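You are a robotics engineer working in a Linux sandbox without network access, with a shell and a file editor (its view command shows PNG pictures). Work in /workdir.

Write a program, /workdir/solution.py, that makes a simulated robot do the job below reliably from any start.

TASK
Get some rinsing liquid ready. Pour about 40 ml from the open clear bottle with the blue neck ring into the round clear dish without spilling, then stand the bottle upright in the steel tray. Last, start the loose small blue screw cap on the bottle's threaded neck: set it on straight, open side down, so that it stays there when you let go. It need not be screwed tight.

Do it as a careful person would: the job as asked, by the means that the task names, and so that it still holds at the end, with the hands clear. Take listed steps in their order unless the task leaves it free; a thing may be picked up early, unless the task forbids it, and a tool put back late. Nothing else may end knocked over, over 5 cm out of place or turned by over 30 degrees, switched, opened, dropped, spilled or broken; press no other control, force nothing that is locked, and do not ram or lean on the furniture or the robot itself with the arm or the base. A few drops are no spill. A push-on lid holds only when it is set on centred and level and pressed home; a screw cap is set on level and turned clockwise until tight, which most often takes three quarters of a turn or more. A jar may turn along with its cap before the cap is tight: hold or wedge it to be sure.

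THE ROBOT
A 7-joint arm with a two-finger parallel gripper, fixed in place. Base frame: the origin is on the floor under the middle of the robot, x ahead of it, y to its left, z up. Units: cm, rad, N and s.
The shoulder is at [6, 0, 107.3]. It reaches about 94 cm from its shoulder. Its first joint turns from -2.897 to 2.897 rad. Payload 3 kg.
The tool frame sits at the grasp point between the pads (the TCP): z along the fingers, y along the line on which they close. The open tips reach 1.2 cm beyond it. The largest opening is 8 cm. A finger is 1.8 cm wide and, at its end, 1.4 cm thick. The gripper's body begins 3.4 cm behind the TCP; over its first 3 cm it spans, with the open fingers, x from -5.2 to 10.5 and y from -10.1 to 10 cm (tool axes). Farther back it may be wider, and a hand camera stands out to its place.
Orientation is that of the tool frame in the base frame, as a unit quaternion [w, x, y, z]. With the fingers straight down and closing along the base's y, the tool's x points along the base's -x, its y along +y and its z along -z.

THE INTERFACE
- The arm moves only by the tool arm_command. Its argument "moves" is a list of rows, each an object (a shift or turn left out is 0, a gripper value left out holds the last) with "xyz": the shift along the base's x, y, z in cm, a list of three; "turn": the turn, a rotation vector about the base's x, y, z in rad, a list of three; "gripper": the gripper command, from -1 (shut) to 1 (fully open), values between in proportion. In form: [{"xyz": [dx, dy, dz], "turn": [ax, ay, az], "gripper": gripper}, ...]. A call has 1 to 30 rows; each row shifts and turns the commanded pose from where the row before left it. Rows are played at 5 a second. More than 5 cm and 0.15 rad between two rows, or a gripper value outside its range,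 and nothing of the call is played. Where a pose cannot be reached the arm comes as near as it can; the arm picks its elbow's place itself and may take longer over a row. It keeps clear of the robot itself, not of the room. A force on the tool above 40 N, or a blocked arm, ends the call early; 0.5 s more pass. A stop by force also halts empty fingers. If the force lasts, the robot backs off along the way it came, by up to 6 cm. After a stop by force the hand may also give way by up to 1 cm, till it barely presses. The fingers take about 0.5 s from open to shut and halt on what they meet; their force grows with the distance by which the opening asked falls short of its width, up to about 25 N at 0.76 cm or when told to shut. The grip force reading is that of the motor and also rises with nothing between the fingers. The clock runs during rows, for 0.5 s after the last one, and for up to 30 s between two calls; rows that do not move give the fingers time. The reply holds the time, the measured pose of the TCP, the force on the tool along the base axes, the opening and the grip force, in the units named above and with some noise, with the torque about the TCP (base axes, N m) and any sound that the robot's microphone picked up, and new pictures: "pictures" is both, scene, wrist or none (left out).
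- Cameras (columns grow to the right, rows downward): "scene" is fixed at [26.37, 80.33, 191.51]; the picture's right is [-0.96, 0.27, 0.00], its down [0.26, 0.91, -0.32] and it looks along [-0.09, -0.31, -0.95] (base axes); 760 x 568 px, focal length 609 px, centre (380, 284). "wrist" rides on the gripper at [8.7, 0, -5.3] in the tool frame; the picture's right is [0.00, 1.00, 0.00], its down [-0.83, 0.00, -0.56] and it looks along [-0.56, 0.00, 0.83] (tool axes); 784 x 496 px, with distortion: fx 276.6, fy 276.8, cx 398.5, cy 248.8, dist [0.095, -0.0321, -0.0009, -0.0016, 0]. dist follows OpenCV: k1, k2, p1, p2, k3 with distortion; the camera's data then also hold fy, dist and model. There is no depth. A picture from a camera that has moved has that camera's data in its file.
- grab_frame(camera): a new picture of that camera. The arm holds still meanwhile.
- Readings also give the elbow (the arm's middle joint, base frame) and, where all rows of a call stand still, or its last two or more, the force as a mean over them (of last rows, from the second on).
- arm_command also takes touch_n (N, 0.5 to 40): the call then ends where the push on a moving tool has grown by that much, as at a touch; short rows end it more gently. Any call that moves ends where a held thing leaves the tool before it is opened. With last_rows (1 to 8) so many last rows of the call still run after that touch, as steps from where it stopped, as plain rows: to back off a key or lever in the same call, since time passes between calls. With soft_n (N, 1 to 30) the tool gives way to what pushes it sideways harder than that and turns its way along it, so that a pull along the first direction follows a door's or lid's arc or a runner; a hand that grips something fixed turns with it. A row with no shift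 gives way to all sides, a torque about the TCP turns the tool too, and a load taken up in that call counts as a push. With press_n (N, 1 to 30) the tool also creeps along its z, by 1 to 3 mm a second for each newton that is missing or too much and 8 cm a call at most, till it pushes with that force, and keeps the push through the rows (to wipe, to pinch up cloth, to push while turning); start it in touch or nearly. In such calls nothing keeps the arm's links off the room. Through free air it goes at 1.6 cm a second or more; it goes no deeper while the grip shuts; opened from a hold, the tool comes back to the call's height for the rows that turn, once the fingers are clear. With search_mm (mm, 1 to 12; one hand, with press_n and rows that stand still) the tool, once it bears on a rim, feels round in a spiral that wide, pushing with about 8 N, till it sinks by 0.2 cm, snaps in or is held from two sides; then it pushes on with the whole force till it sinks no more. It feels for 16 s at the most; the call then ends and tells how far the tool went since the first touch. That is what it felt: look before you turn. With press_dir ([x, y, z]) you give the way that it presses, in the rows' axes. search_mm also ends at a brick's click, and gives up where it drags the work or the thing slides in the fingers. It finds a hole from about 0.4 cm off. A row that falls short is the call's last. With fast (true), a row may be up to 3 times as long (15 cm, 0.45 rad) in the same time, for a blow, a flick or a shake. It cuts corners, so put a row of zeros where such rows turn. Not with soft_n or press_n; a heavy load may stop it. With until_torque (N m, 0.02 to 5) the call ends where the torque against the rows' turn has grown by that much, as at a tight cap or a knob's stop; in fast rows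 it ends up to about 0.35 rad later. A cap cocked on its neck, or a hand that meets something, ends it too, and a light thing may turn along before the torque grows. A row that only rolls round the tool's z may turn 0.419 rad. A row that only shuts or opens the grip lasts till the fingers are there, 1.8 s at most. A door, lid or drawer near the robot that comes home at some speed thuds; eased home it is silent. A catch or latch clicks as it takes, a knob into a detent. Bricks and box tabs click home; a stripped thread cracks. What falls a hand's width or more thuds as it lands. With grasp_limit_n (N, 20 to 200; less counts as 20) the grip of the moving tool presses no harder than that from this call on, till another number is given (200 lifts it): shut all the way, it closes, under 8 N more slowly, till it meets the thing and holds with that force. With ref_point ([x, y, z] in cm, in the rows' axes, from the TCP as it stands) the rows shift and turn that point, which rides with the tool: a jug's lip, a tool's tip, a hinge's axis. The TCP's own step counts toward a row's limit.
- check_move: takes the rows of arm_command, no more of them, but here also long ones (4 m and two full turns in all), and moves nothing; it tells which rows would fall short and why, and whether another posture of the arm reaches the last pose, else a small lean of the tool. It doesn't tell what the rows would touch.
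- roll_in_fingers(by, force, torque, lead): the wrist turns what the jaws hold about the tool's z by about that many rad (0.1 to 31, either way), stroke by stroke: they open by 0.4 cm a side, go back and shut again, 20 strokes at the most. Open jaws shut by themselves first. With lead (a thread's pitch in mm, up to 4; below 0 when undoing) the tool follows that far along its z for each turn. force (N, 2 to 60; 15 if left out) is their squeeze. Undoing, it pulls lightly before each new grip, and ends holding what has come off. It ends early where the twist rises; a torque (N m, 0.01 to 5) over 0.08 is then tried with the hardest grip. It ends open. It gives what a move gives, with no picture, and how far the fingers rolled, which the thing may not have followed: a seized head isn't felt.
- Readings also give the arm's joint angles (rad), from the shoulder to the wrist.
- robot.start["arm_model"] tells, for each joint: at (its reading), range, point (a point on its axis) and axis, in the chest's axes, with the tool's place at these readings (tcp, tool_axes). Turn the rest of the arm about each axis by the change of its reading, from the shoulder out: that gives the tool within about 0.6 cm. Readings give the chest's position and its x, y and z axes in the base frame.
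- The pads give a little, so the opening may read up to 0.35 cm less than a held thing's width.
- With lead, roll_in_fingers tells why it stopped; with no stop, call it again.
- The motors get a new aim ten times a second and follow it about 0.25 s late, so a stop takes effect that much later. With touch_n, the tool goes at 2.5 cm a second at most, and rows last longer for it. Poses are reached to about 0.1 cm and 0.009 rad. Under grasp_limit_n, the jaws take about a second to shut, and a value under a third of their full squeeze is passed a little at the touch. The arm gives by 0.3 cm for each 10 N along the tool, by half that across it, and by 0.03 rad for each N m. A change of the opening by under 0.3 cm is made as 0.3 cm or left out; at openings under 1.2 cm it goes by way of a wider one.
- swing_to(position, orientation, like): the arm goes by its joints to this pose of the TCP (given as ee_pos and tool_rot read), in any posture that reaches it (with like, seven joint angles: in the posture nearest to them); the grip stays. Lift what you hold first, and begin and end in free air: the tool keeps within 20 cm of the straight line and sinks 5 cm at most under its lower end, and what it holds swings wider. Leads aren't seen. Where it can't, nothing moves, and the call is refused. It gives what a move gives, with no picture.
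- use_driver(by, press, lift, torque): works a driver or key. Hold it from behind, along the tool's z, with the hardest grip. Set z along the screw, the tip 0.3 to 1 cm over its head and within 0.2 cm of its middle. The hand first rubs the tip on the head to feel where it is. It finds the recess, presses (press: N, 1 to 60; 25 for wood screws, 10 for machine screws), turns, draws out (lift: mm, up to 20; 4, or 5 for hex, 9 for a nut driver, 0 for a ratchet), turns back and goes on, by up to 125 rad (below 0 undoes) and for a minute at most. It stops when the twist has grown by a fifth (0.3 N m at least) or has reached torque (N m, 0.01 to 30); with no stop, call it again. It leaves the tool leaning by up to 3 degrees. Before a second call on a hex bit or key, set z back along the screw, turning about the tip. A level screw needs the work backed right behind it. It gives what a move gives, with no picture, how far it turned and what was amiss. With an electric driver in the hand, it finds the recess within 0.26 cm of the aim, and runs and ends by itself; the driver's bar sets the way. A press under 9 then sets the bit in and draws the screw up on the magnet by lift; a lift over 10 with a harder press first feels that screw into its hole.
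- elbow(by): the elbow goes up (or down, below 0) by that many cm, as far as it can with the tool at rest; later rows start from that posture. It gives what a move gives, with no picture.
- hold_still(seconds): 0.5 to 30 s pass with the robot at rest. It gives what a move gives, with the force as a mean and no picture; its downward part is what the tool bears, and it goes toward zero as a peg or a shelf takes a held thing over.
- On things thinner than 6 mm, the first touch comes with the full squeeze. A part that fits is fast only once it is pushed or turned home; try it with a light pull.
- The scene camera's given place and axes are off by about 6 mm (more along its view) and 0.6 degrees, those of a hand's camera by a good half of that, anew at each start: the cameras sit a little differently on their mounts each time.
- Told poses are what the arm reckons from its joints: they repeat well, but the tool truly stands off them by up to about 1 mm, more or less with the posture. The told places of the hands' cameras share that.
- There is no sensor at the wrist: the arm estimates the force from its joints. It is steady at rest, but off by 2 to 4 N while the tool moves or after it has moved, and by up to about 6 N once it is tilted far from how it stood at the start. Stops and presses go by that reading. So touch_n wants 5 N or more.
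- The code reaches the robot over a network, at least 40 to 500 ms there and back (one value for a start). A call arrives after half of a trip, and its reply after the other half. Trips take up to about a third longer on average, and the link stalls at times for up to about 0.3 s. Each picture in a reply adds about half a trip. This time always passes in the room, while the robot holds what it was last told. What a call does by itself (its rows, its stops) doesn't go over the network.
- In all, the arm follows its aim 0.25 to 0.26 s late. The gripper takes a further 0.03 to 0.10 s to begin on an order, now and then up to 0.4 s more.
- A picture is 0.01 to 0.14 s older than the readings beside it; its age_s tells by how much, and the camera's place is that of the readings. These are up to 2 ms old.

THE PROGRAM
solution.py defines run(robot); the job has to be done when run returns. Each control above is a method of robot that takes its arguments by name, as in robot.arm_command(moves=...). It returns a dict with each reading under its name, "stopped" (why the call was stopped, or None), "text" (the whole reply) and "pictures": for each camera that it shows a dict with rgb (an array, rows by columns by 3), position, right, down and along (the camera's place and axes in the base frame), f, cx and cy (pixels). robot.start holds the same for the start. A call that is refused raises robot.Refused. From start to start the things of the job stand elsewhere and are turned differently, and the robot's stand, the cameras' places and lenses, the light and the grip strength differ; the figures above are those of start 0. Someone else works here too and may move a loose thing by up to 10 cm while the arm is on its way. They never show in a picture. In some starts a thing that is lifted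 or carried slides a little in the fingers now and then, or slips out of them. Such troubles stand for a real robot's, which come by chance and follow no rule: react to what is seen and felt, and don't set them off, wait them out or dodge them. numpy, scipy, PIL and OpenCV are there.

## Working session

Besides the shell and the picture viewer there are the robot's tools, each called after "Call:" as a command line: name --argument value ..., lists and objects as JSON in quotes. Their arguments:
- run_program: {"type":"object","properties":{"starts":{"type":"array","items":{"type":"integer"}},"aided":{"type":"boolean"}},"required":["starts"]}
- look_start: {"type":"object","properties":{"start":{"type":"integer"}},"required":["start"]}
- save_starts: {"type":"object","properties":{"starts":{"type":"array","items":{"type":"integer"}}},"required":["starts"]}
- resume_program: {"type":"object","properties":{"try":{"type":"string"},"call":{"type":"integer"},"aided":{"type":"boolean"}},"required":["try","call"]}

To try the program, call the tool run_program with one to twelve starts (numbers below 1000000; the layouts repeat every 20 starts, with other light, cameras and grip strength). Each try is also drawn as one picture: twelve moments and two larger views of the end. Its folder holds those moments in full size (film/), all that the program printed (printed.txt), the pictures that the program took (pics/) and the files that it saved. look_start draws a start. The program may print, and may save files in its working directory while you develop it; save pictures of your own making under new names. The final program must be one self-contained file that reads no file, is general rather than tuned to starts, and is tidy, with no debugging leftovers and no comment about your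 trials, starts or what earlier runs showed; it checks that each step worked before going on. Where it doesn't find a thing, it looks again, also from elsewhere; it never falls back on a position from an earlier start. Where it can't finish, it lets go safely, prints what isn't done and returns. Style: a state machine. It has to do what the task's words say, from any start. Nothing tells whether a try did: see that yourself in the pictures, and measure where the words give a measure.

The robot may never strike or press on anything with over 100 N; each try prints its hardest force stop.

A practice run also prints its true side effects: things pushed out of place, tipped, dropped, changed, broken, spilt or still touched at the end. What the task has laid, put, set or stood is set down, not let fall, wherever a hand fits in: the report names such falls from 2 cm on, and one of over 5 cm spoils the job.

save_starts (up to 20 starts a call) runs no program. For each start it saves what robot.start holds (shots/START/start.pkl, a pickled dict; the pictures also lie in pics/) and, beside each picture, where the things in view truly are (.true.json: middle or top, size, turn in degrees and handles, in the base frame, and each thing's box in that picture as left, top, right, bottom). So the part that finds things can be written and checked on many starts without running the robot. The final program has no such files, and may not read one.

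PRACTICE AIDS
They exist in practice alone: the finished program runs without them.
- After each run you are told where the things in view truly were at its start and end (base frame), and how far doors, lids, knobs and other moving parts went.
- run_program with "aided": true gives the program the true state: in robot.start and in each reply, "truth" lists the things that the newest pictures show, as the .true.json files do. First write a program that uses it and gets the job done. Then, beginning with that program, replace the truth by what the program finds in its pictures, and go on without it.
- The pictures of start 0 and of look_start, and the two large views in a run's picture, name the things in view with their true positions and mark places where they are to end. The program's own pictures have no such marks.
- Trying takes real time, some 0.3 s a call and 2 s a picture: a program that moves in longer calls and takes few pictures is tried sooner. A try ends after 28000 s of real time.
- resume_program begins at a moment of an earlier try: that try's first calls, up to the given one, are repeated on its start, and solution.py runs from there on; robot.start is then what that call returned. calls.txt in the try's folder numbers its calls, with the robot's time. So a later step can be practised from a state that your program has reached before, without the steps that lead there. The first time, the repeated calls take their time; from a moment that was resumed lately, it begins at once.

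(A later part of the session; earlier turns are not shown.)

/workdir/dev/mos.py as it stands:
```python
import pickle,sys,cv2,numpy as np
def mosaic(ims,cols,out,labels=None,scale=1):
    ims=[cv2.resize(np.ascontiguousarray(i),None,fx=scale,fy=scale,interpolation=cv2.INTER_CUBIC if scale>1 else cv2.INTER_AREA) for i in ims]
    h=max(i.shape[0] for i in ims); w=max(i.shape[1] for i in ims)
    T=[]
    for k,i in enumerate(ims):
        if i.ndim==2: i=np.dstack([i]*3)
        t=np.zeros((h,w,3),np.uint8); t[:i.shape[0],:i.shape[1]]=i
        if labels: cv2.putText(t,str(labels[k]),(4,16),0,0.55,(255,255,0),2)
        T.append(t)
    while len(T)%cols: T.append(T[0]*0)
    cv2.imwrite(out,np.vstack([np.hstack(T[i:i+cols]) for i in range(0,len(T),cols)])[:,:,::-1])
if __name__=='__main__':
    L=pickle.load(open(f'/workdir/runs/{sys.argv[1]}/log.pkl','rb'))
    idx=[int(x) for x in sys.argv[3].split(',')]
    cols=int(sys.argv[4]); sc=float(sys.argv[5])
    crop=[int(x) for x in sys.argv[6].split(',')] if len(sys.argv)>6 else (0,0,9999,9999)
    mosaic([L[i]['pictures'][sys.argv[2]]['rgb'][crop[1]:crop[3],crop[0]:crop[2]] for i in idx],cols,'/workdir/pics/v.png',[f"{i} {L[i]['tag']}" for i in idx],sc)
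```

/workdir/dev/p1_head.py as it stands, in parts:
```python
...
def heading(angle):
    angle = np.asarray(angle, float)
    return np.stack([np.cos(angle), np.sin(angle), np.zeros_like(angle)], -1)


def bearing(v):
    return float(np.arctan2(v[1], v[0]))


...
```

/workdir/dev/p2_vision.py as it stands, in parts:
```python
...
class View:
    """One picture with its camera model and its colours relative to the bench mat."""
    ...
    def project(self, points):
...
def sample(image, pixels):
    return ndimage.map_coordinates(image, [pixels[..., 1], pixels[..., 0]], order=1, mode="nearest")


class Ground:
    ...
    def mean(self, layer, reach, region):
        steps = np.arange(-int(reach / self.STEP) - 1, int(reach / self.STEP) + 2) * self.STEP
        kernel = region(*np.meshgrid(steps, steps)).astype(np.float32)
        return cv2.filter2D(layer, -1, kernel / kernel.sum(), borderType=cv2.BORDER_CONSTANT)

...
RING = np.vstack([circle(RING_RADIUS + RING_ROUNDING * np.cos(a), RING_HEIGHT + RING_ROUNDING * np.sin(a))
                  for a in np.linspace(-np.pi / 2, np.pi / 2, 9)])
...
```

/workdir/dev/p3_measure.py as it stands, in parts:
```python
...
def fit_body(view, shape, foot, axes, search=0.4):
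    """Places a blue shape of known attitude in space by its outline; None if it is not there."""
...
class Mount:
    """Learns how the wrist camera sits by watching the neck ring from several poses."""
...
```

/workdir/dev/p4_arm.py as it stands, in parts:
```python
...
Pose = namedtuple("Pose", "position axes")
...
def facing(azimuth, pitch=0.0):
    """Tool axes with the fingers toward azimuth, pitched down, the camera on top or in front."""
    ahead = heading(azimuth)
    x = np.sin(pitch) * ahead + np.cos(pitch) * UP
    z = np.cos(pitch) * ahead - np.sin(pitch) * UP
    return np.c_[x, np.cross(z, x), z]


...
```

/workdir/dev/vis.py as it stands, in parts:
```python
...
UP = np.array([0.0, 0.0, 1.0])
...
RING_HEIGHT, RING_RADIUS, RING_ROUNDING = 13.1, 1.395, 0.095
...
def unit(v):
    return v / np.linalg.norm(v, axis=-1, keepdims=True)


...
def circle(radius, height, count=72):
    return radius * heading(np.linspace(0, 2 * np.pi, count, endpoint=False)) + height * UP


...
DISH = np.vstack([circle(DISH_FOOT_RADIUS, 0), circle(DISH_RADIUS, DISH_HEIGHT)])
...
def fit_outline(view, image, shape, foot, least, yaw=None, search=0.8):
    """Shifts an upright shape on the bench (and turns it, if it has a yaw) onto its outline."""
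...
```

View /workdir/pics/v.png

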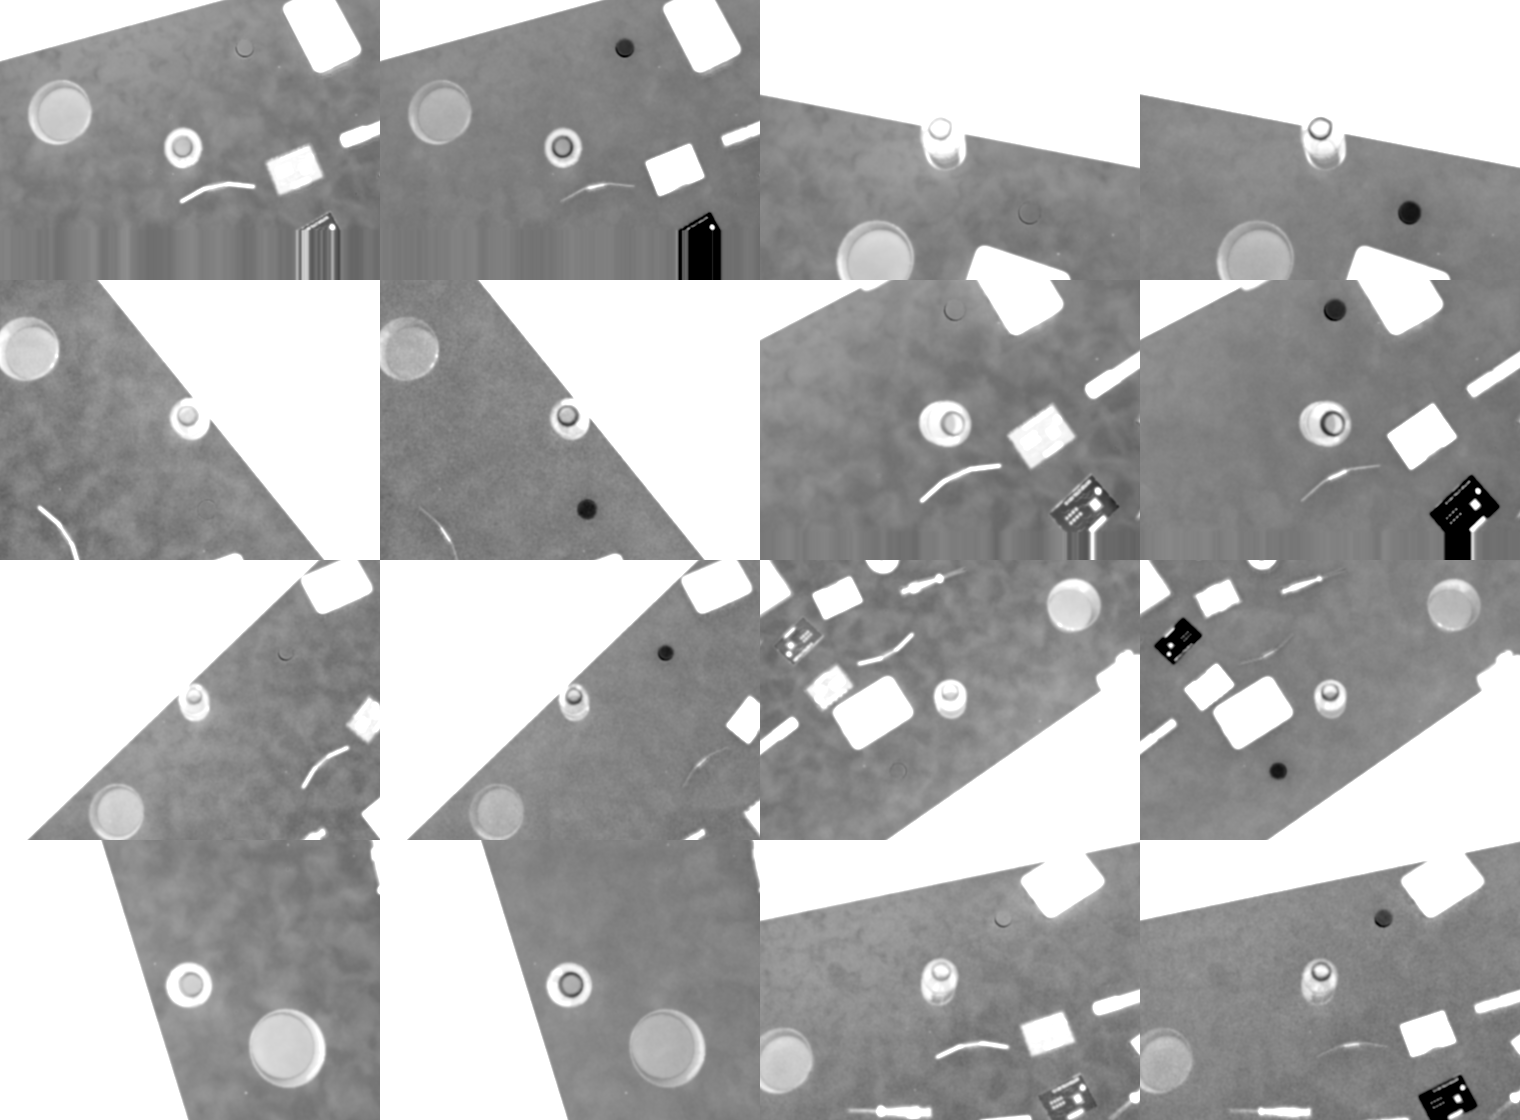

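```bash
cd /workdir/dev; python3 - <<'EOF'
import pickle,cv2,numpy as np
from mos import mosaic
L=pickle.load(open('/workdir/runs/007_start13/log.pkl','rb'))
I=[i for i,d in enumerate(L) if d['pictures']]
print(L[I[1]].keys(),L[I[1]]['text'][:300])
def enh(im): return np.clip((im.astype(float)-50)*1.9,0,255).astype(np.uint8)
sel=[I[k] for k in (6,7,8,12,24,40,52,68)]
mosaic([enh(L[i]['pictures']['wrist']['rgb'][170:496,280:530]) for i in sel],4,'/workdir/pics/v.png',[f"{i}" for i in sel],1.55)
EOF
```

```text
dict_keys(['stopped', 'text', 'taken', 'truth', 'pictures', 'tag', 'kw']) taken
```

View /workdir/pics/v.png

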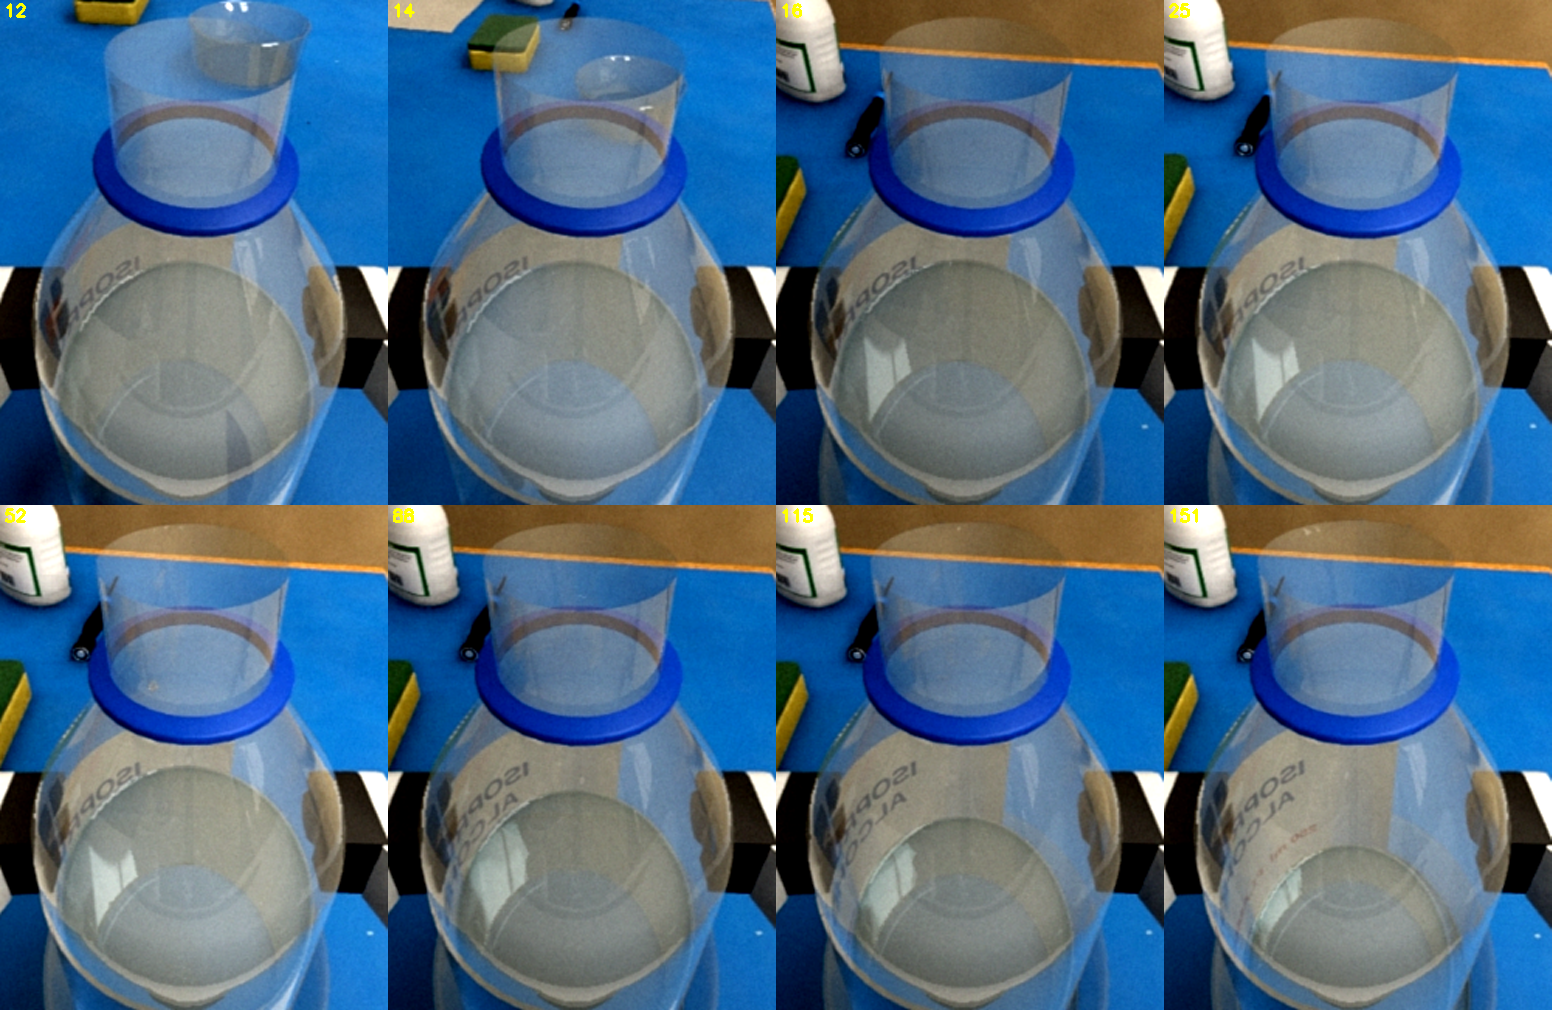

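```bash
cd /workdir/dev; cat p1_head.py p2_vision.py p3_measure.py p4_arm.py > vis.py; cat > t8.py <<'EOF'
import pickle
from vis import *
from mos import mosaic
L=pickle.load(open('/workdir/runs/007_start13/log.pkl','rb'))
m=np.array([-0.099,-0.171,0.48,0,0.007,0.001])
rows=[]
for i in (8,12,16,52,115):
    d=[x for x in L[:i] if 'ee_pos' in x][-1]; w,x,y,z=d['tool_rot']; R=Rotation.from_quat([x,y,z,w]).as_matrix()
    v=View(L[i]['pictures']['wrist'],m); axes=R@facing(0).T
    f=fit_body(v,RING,np.array(d['ee_pos'])+R@[-8.5,0.2,0],axes) if i>10 else fit_body(v,RING,np.array([22.5,59.8,86]),np.eye(3))
    if i<=10: axes=np.eye(3)
    hs=np.arange(10,2,-0.025); away=bearing(f-v.position)
    rim=2.6*heading(away+np.radians(np.linspace(130,-130,300)))
    px=v.project(f+hs[:,None,None]*axes[:,2]+rim)
    rgb=L[i]['pictures']['wrist']['rgb'].astype(np.float32)
    col=np.dstack([sample(rgb[...,k],px) for k in range(3)])
    g=lambda im,k: (lambda a: np.clip(128+k*(a-np.median(a)),0,255).astype(np.uint8))(sample(im,px))
    rows+= [np.clip((col-col.mean())*4+128,0,255).astype(np.uint8),g(v.light,600),g(v.grey,300),g(-v.violet,2500)]
mosaic([rows[4*j+k] for k in range(4) for j in range(5)],5,'/workdir/pics/v.png')
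EOF
python3 t8.py
```

```text
(no output)
```

View /workdir/pics/v.png

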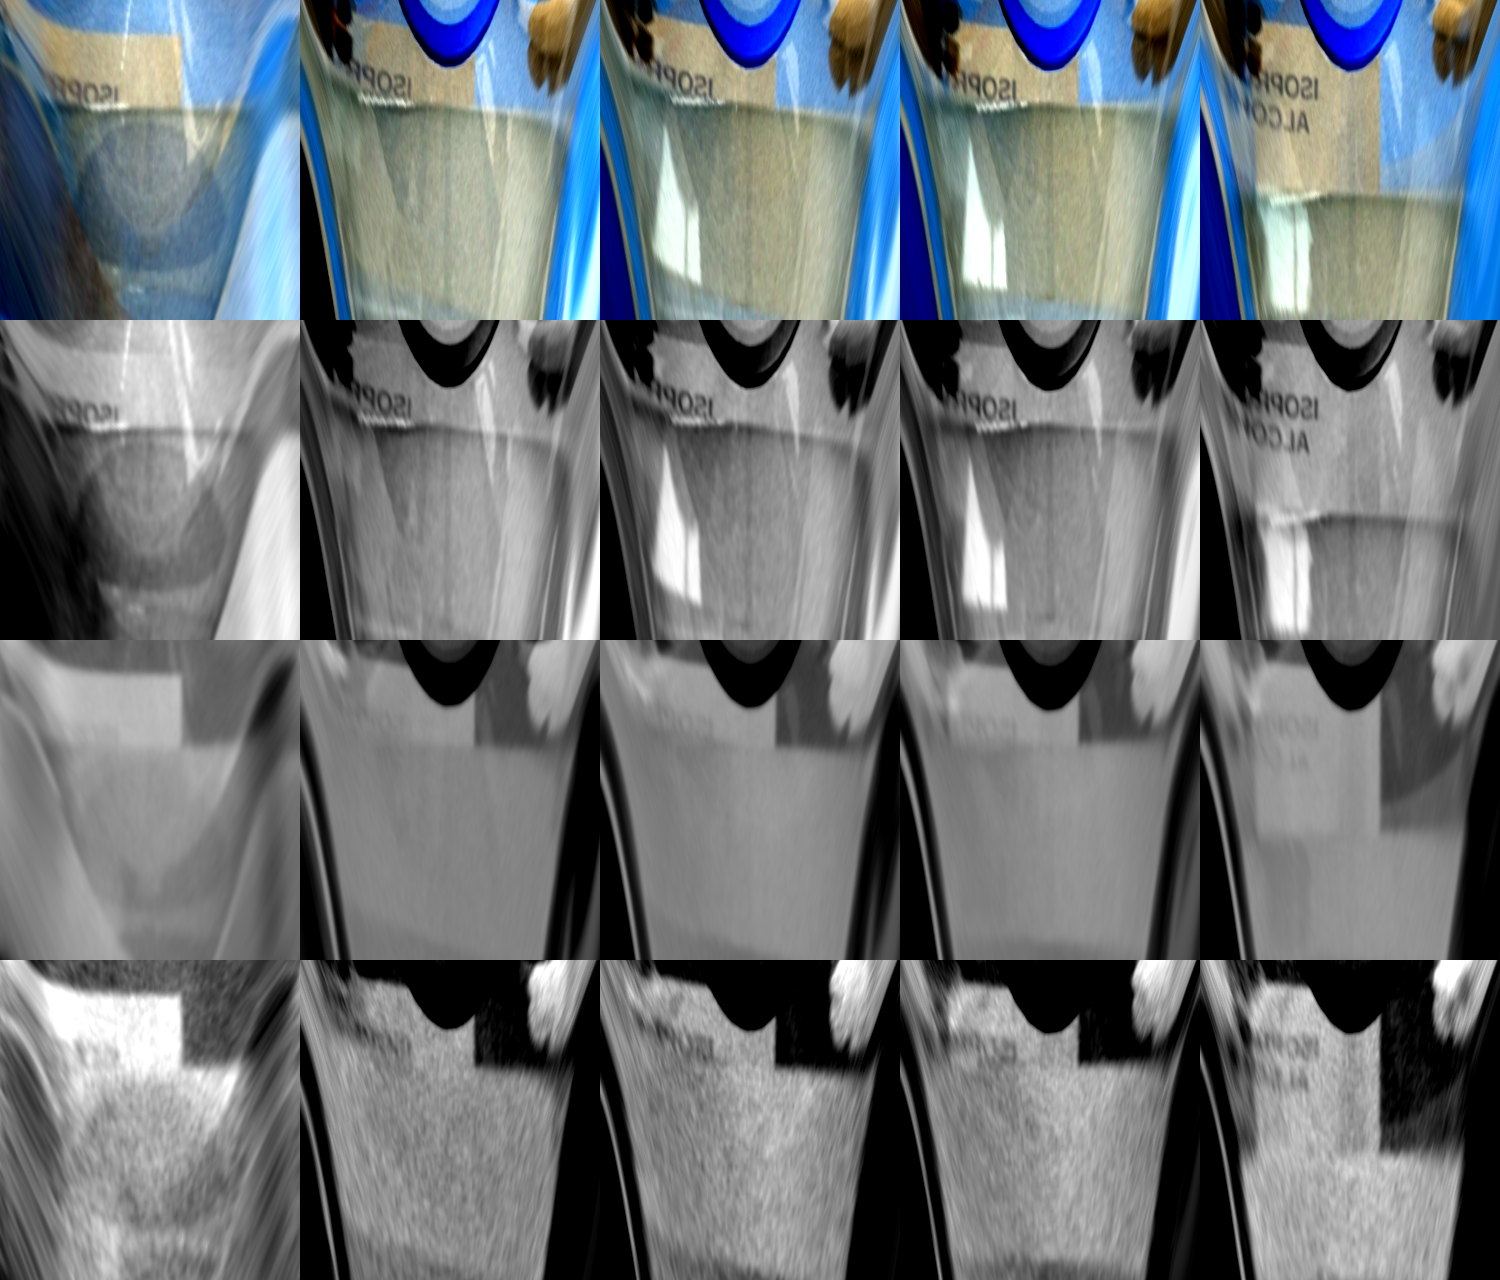

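```bash
cd /workdir/dev; cat > t9.py <<'EOF'
from vis import *
np.set_printoptions(precision=3,suppress=True,linewidth=170)
CAMP=np.array([8.7,0,-5.3]); CAMR=np.c_[[0,1,0],[-0.83,0,-0.56],[-0.56,0,0.83]]
def cov(poses,target):
    rows=[np.eye(6,9)/Mount.PRIOR[:,None]]
    for P in poses:
        pos=P.position+P.axes@CAMP; axes=P.axes@CAMR; seen=(UP*13.1-pos)@axes
        distance, ray = np.linalg.norm(seen), unit(seen)
        across = 0.25 * distance / 277; along = across * distance / RING_RADIUS
        w = (np.outer(ray, ray) / np.hypot(along, .035)+ (np.eye(3) - np.outer(ray, ray)) / np.hypot(across, .035))
        row=np.zeros((3,9)); row[:, :3], row[:, 3:6] = np.eye(3), np.cross(np.eye(3), seen).T; row[:,6:]=-axes.T
        rows.append(w@row)
    px=[np.round(277*((UP*13.1-P.position-P.axes@CAMP)@P.axes@CAMR)[:2]/((UP*13.1-P.position-P.axes@CAMP)@P.axes@CAMR)[2]+[398,249]).astype(int).tolist() for P in poses]
    A=np.vstack(rows); C=np.linalg.inv(A.T@A)
    print('sd mount',np.sqrt(np.diag(C))[:6],'ring',np.sqrt(np.diag(C))[6:],px)
def V(a,pitch,back,up): return Pose(UP*(8.5+up)-back*heading(a),facing(a,pitch))
tail=[V(0,0,9,4),V(0,0,4.5,.5),V(0,0,0,0)]
cov([V(.5,1.1,6,16),V(-.4,.5,9,10)]+tail,0)
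cov([V(.5,1.1,6,16),V(-.6,.7,2,9),V(.6,.7,2,9)]+tail,0)
cov([V(0,1.57,0,20),V(-.8,1.57,0,9),V(.8,1.57,0,9)]+tail,0)
cov([V(0,1.57,0,20),V(-1.6,1.57,0,9),V(.8,1.57,0,9)]+tail,0)
cov([V(-1.6,1.57,0,20),V(-1.6,1.57,0,9)]+tail,0)
cov([V(-1.6,1.57,0,20),V(-1.6,1.57,0,9),V(0,1.57,0,9)]+tail,0)
cov([V(-2.2,1.57,0,20),V(-2.2,1.57,0,9),V(0,1.57,0,9)]+tail,0)
cov([V(-2.2,1.57,0,20),V(-2.2,1.57,0,9),V(-1.1,1.57,0,9),V(0,1.57,0,9)],0)
cov([V(-1.6,1.57,0,8),V(-.8,1.57,0,8),V(0,1.57,0,8)],0)
EOF
python3 t9.py
```

```text
sd mount [0.094 0.107 0.068 0.004 0.003 0.007] ring [0.06  0.081 0.081] [[398, 206], [398, 230], [398, 227], [398, 206], [398, 267]]
sd mount [0.063 0.079 0.056 0.004 0.003 0.005] ring [0.04  0.043 0.054] [[398, 206], [398, 319], [398, 319], [398, 227], [398, 206], [398, 267]]
sd mount [0.06  0.048 0.043 0.003 0.003 0.006] ring [0.031 0.044 0.025] [[398, 194], [398, 287], [398, 287], [398, 227], [398, 206], [398, 267]]
sd mount [0.051 0.047 0.044 0.003 0.003 0.006] ring [0.026 0.03  0.025] [[398, 194], [398, 287], [398, 287], [398, 227], [398, 206], [398, 267]]
sd mount [0.215 0.078 0.308 0.003 0.004 0.006] ring [0.223 0.215 0.222] [[398, 194], [398, 287], [398, 227], [398, 206], [398, 267]]
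sd mount [0.06  0.05  0.051 0.003 0.004 0.005] ring [0.035 0.035 0.029] [[398, 194], [398, 287], [398, 287], [398, 227], [398, 206], [398, 267]]
sd mount [0.055 0.05  0.051 0.003 0.004 0.005] ring [0.032 0.024 0.029] [[398, 194], [398, 287], [398, 287], [398, 227], [398, 206], [398, 267]]
sd mount [0.079 0.218 0.324 0.004 0.005 0.006] ring [0.031 0.028 0.387] [[398, 194], [398, 287], [398, 287], [398, 287]]
sd mount [0.091 0.218 0.325 0.007 0.007 0.007] ring [0.041 0.041 0.392] [[398, 303], [398, 303], [398, 303]]
```

```bash
cd /workdir/dev; cat > t10.py <<'EOF'
import pickle
from vis import *
from mos import mosaic
L=pickle.load(open('/workdir/runs/007_start13/log.pkl','rb'))
I=[i for i,d in enumerate(L) if d['pictures']]
m=np.array([-0.25,-0.171,0.48,0,0.007,0.001]); D=np.array([52.2,62,86])
ims=[]
for k in (9,10,65,50):
    i=I[k]; v=View(L[i]['pictures']['wrist'],m); im=v and L[i]['pictures']['wrist']['rgb'].copy()
    s=fit_outline(v,np.minimum(v.grey,0.6),DISH,D,0.02,search=1.0); print(i,s)
    for p in v.project(D+DISH)[::2]: cv2.circle(im,(int(p[0]),int(p[1])),1,(255,255,0),-1)
    ims.append(im[:,140:660])
mosaic(ims,4,'/workdir/pics/v.png',None,0.75)
EOF
python3 t10.py
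```

```text
18 Sighting(foot=array([52.19488179, 61.95677005, 86.        ]), yaw=None, score=np.float64(0.7777777777777777))
20 Sighting(foot=array([52.17744075, 61.92996659, 86.        ]), yaw=None, score=np.float64(0.7638888888888888))
144 Sighting(foot=array([52.17234818, 61.94966945, 86.        ]), yaw=None, score=np.float64(0.7777777777777778))
110 Sighting(foot=array([52.10507268, 61.92300866, 86.        ]), yaw=None, score=np.float64(0.4722222222222222))
```

View /workdir/pics/v.png

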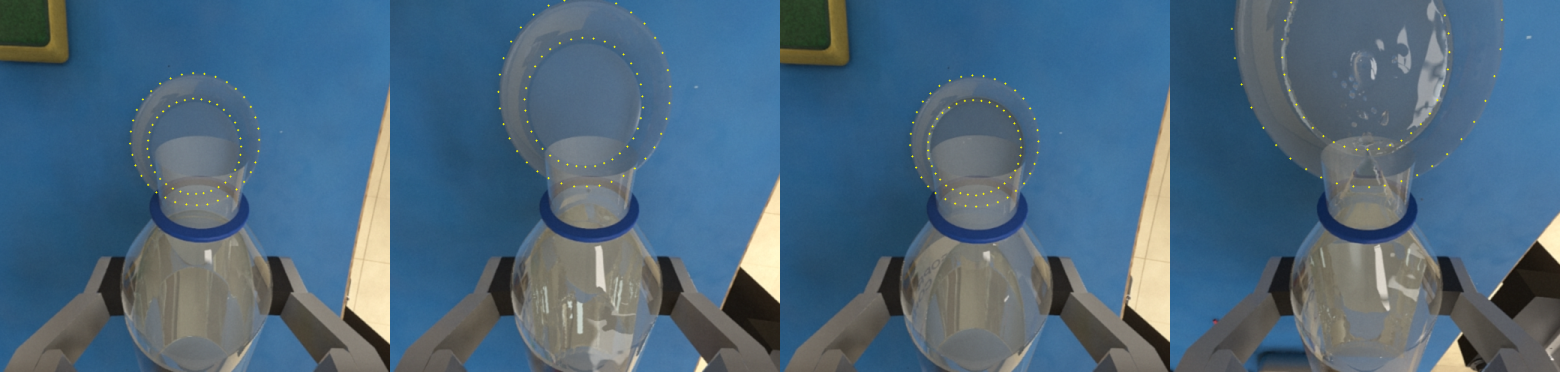

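```bash
cd /workdir/dev; cat > t11.py <<'EOF'
import numpy as np
zs=np.arange(0.2,14.6,0.02); r=np.interp(zs,[0,9.8,12.9,14.7],[2.6,2.6,1.1,1.1])
def level(th,head):
    t=np.radians(th); top=14.6*np.cos(t)-1.1*np.sin(t)+head
    d=np.clip((top-zs*np.cos(t))/np.sin(t)/r,-1,1)
    A=r*r*(np.pi/2+np.arcsin(d)+d*np.sqrt(1-d*d))
    return 0.2+A.sum()*0.02/(np.pi*2.6**2)
for th in range(74,96,2): print(th,[round(float(level(th,h)),2) for h in (0,0.2,0.3,0.4,0.5,0.6)])
EOF
python3 t11.py
```

```text
74 [9.13, 9.56, 9.76, 9.96, 10.15, 10.33]
76 [8.51, 9.01, 9.25, 9.48, 9.71, 9.92]
78 [7.76, 8.31, 8.58, 8.85, 9.11, 9.37]
80 [6.94, 7.52, 7.81, 8.1, 8.38, 8.66]
82 [6.1, 6.69, 6.98, 7.28, 7.57, 7.87]
84 [5.24, 5.83, 6.13, 6.43, 6.73, 7.03]
86 [4.39, 4.97, 5.27, 5.57, 5.87, 6.18]
88 [3.56, 4.13, 4.42, 4.71, 5.01, 5.32]
90 [2.77, 3.31, 3.59, 3.88, 4.17, 4.46]
92 [2.03, 2.53, 2.8, 3.07, 3.35, 3.64]
94 [1.38, 1.82, 2.06, 2.32, 2.58, 2.85]
```

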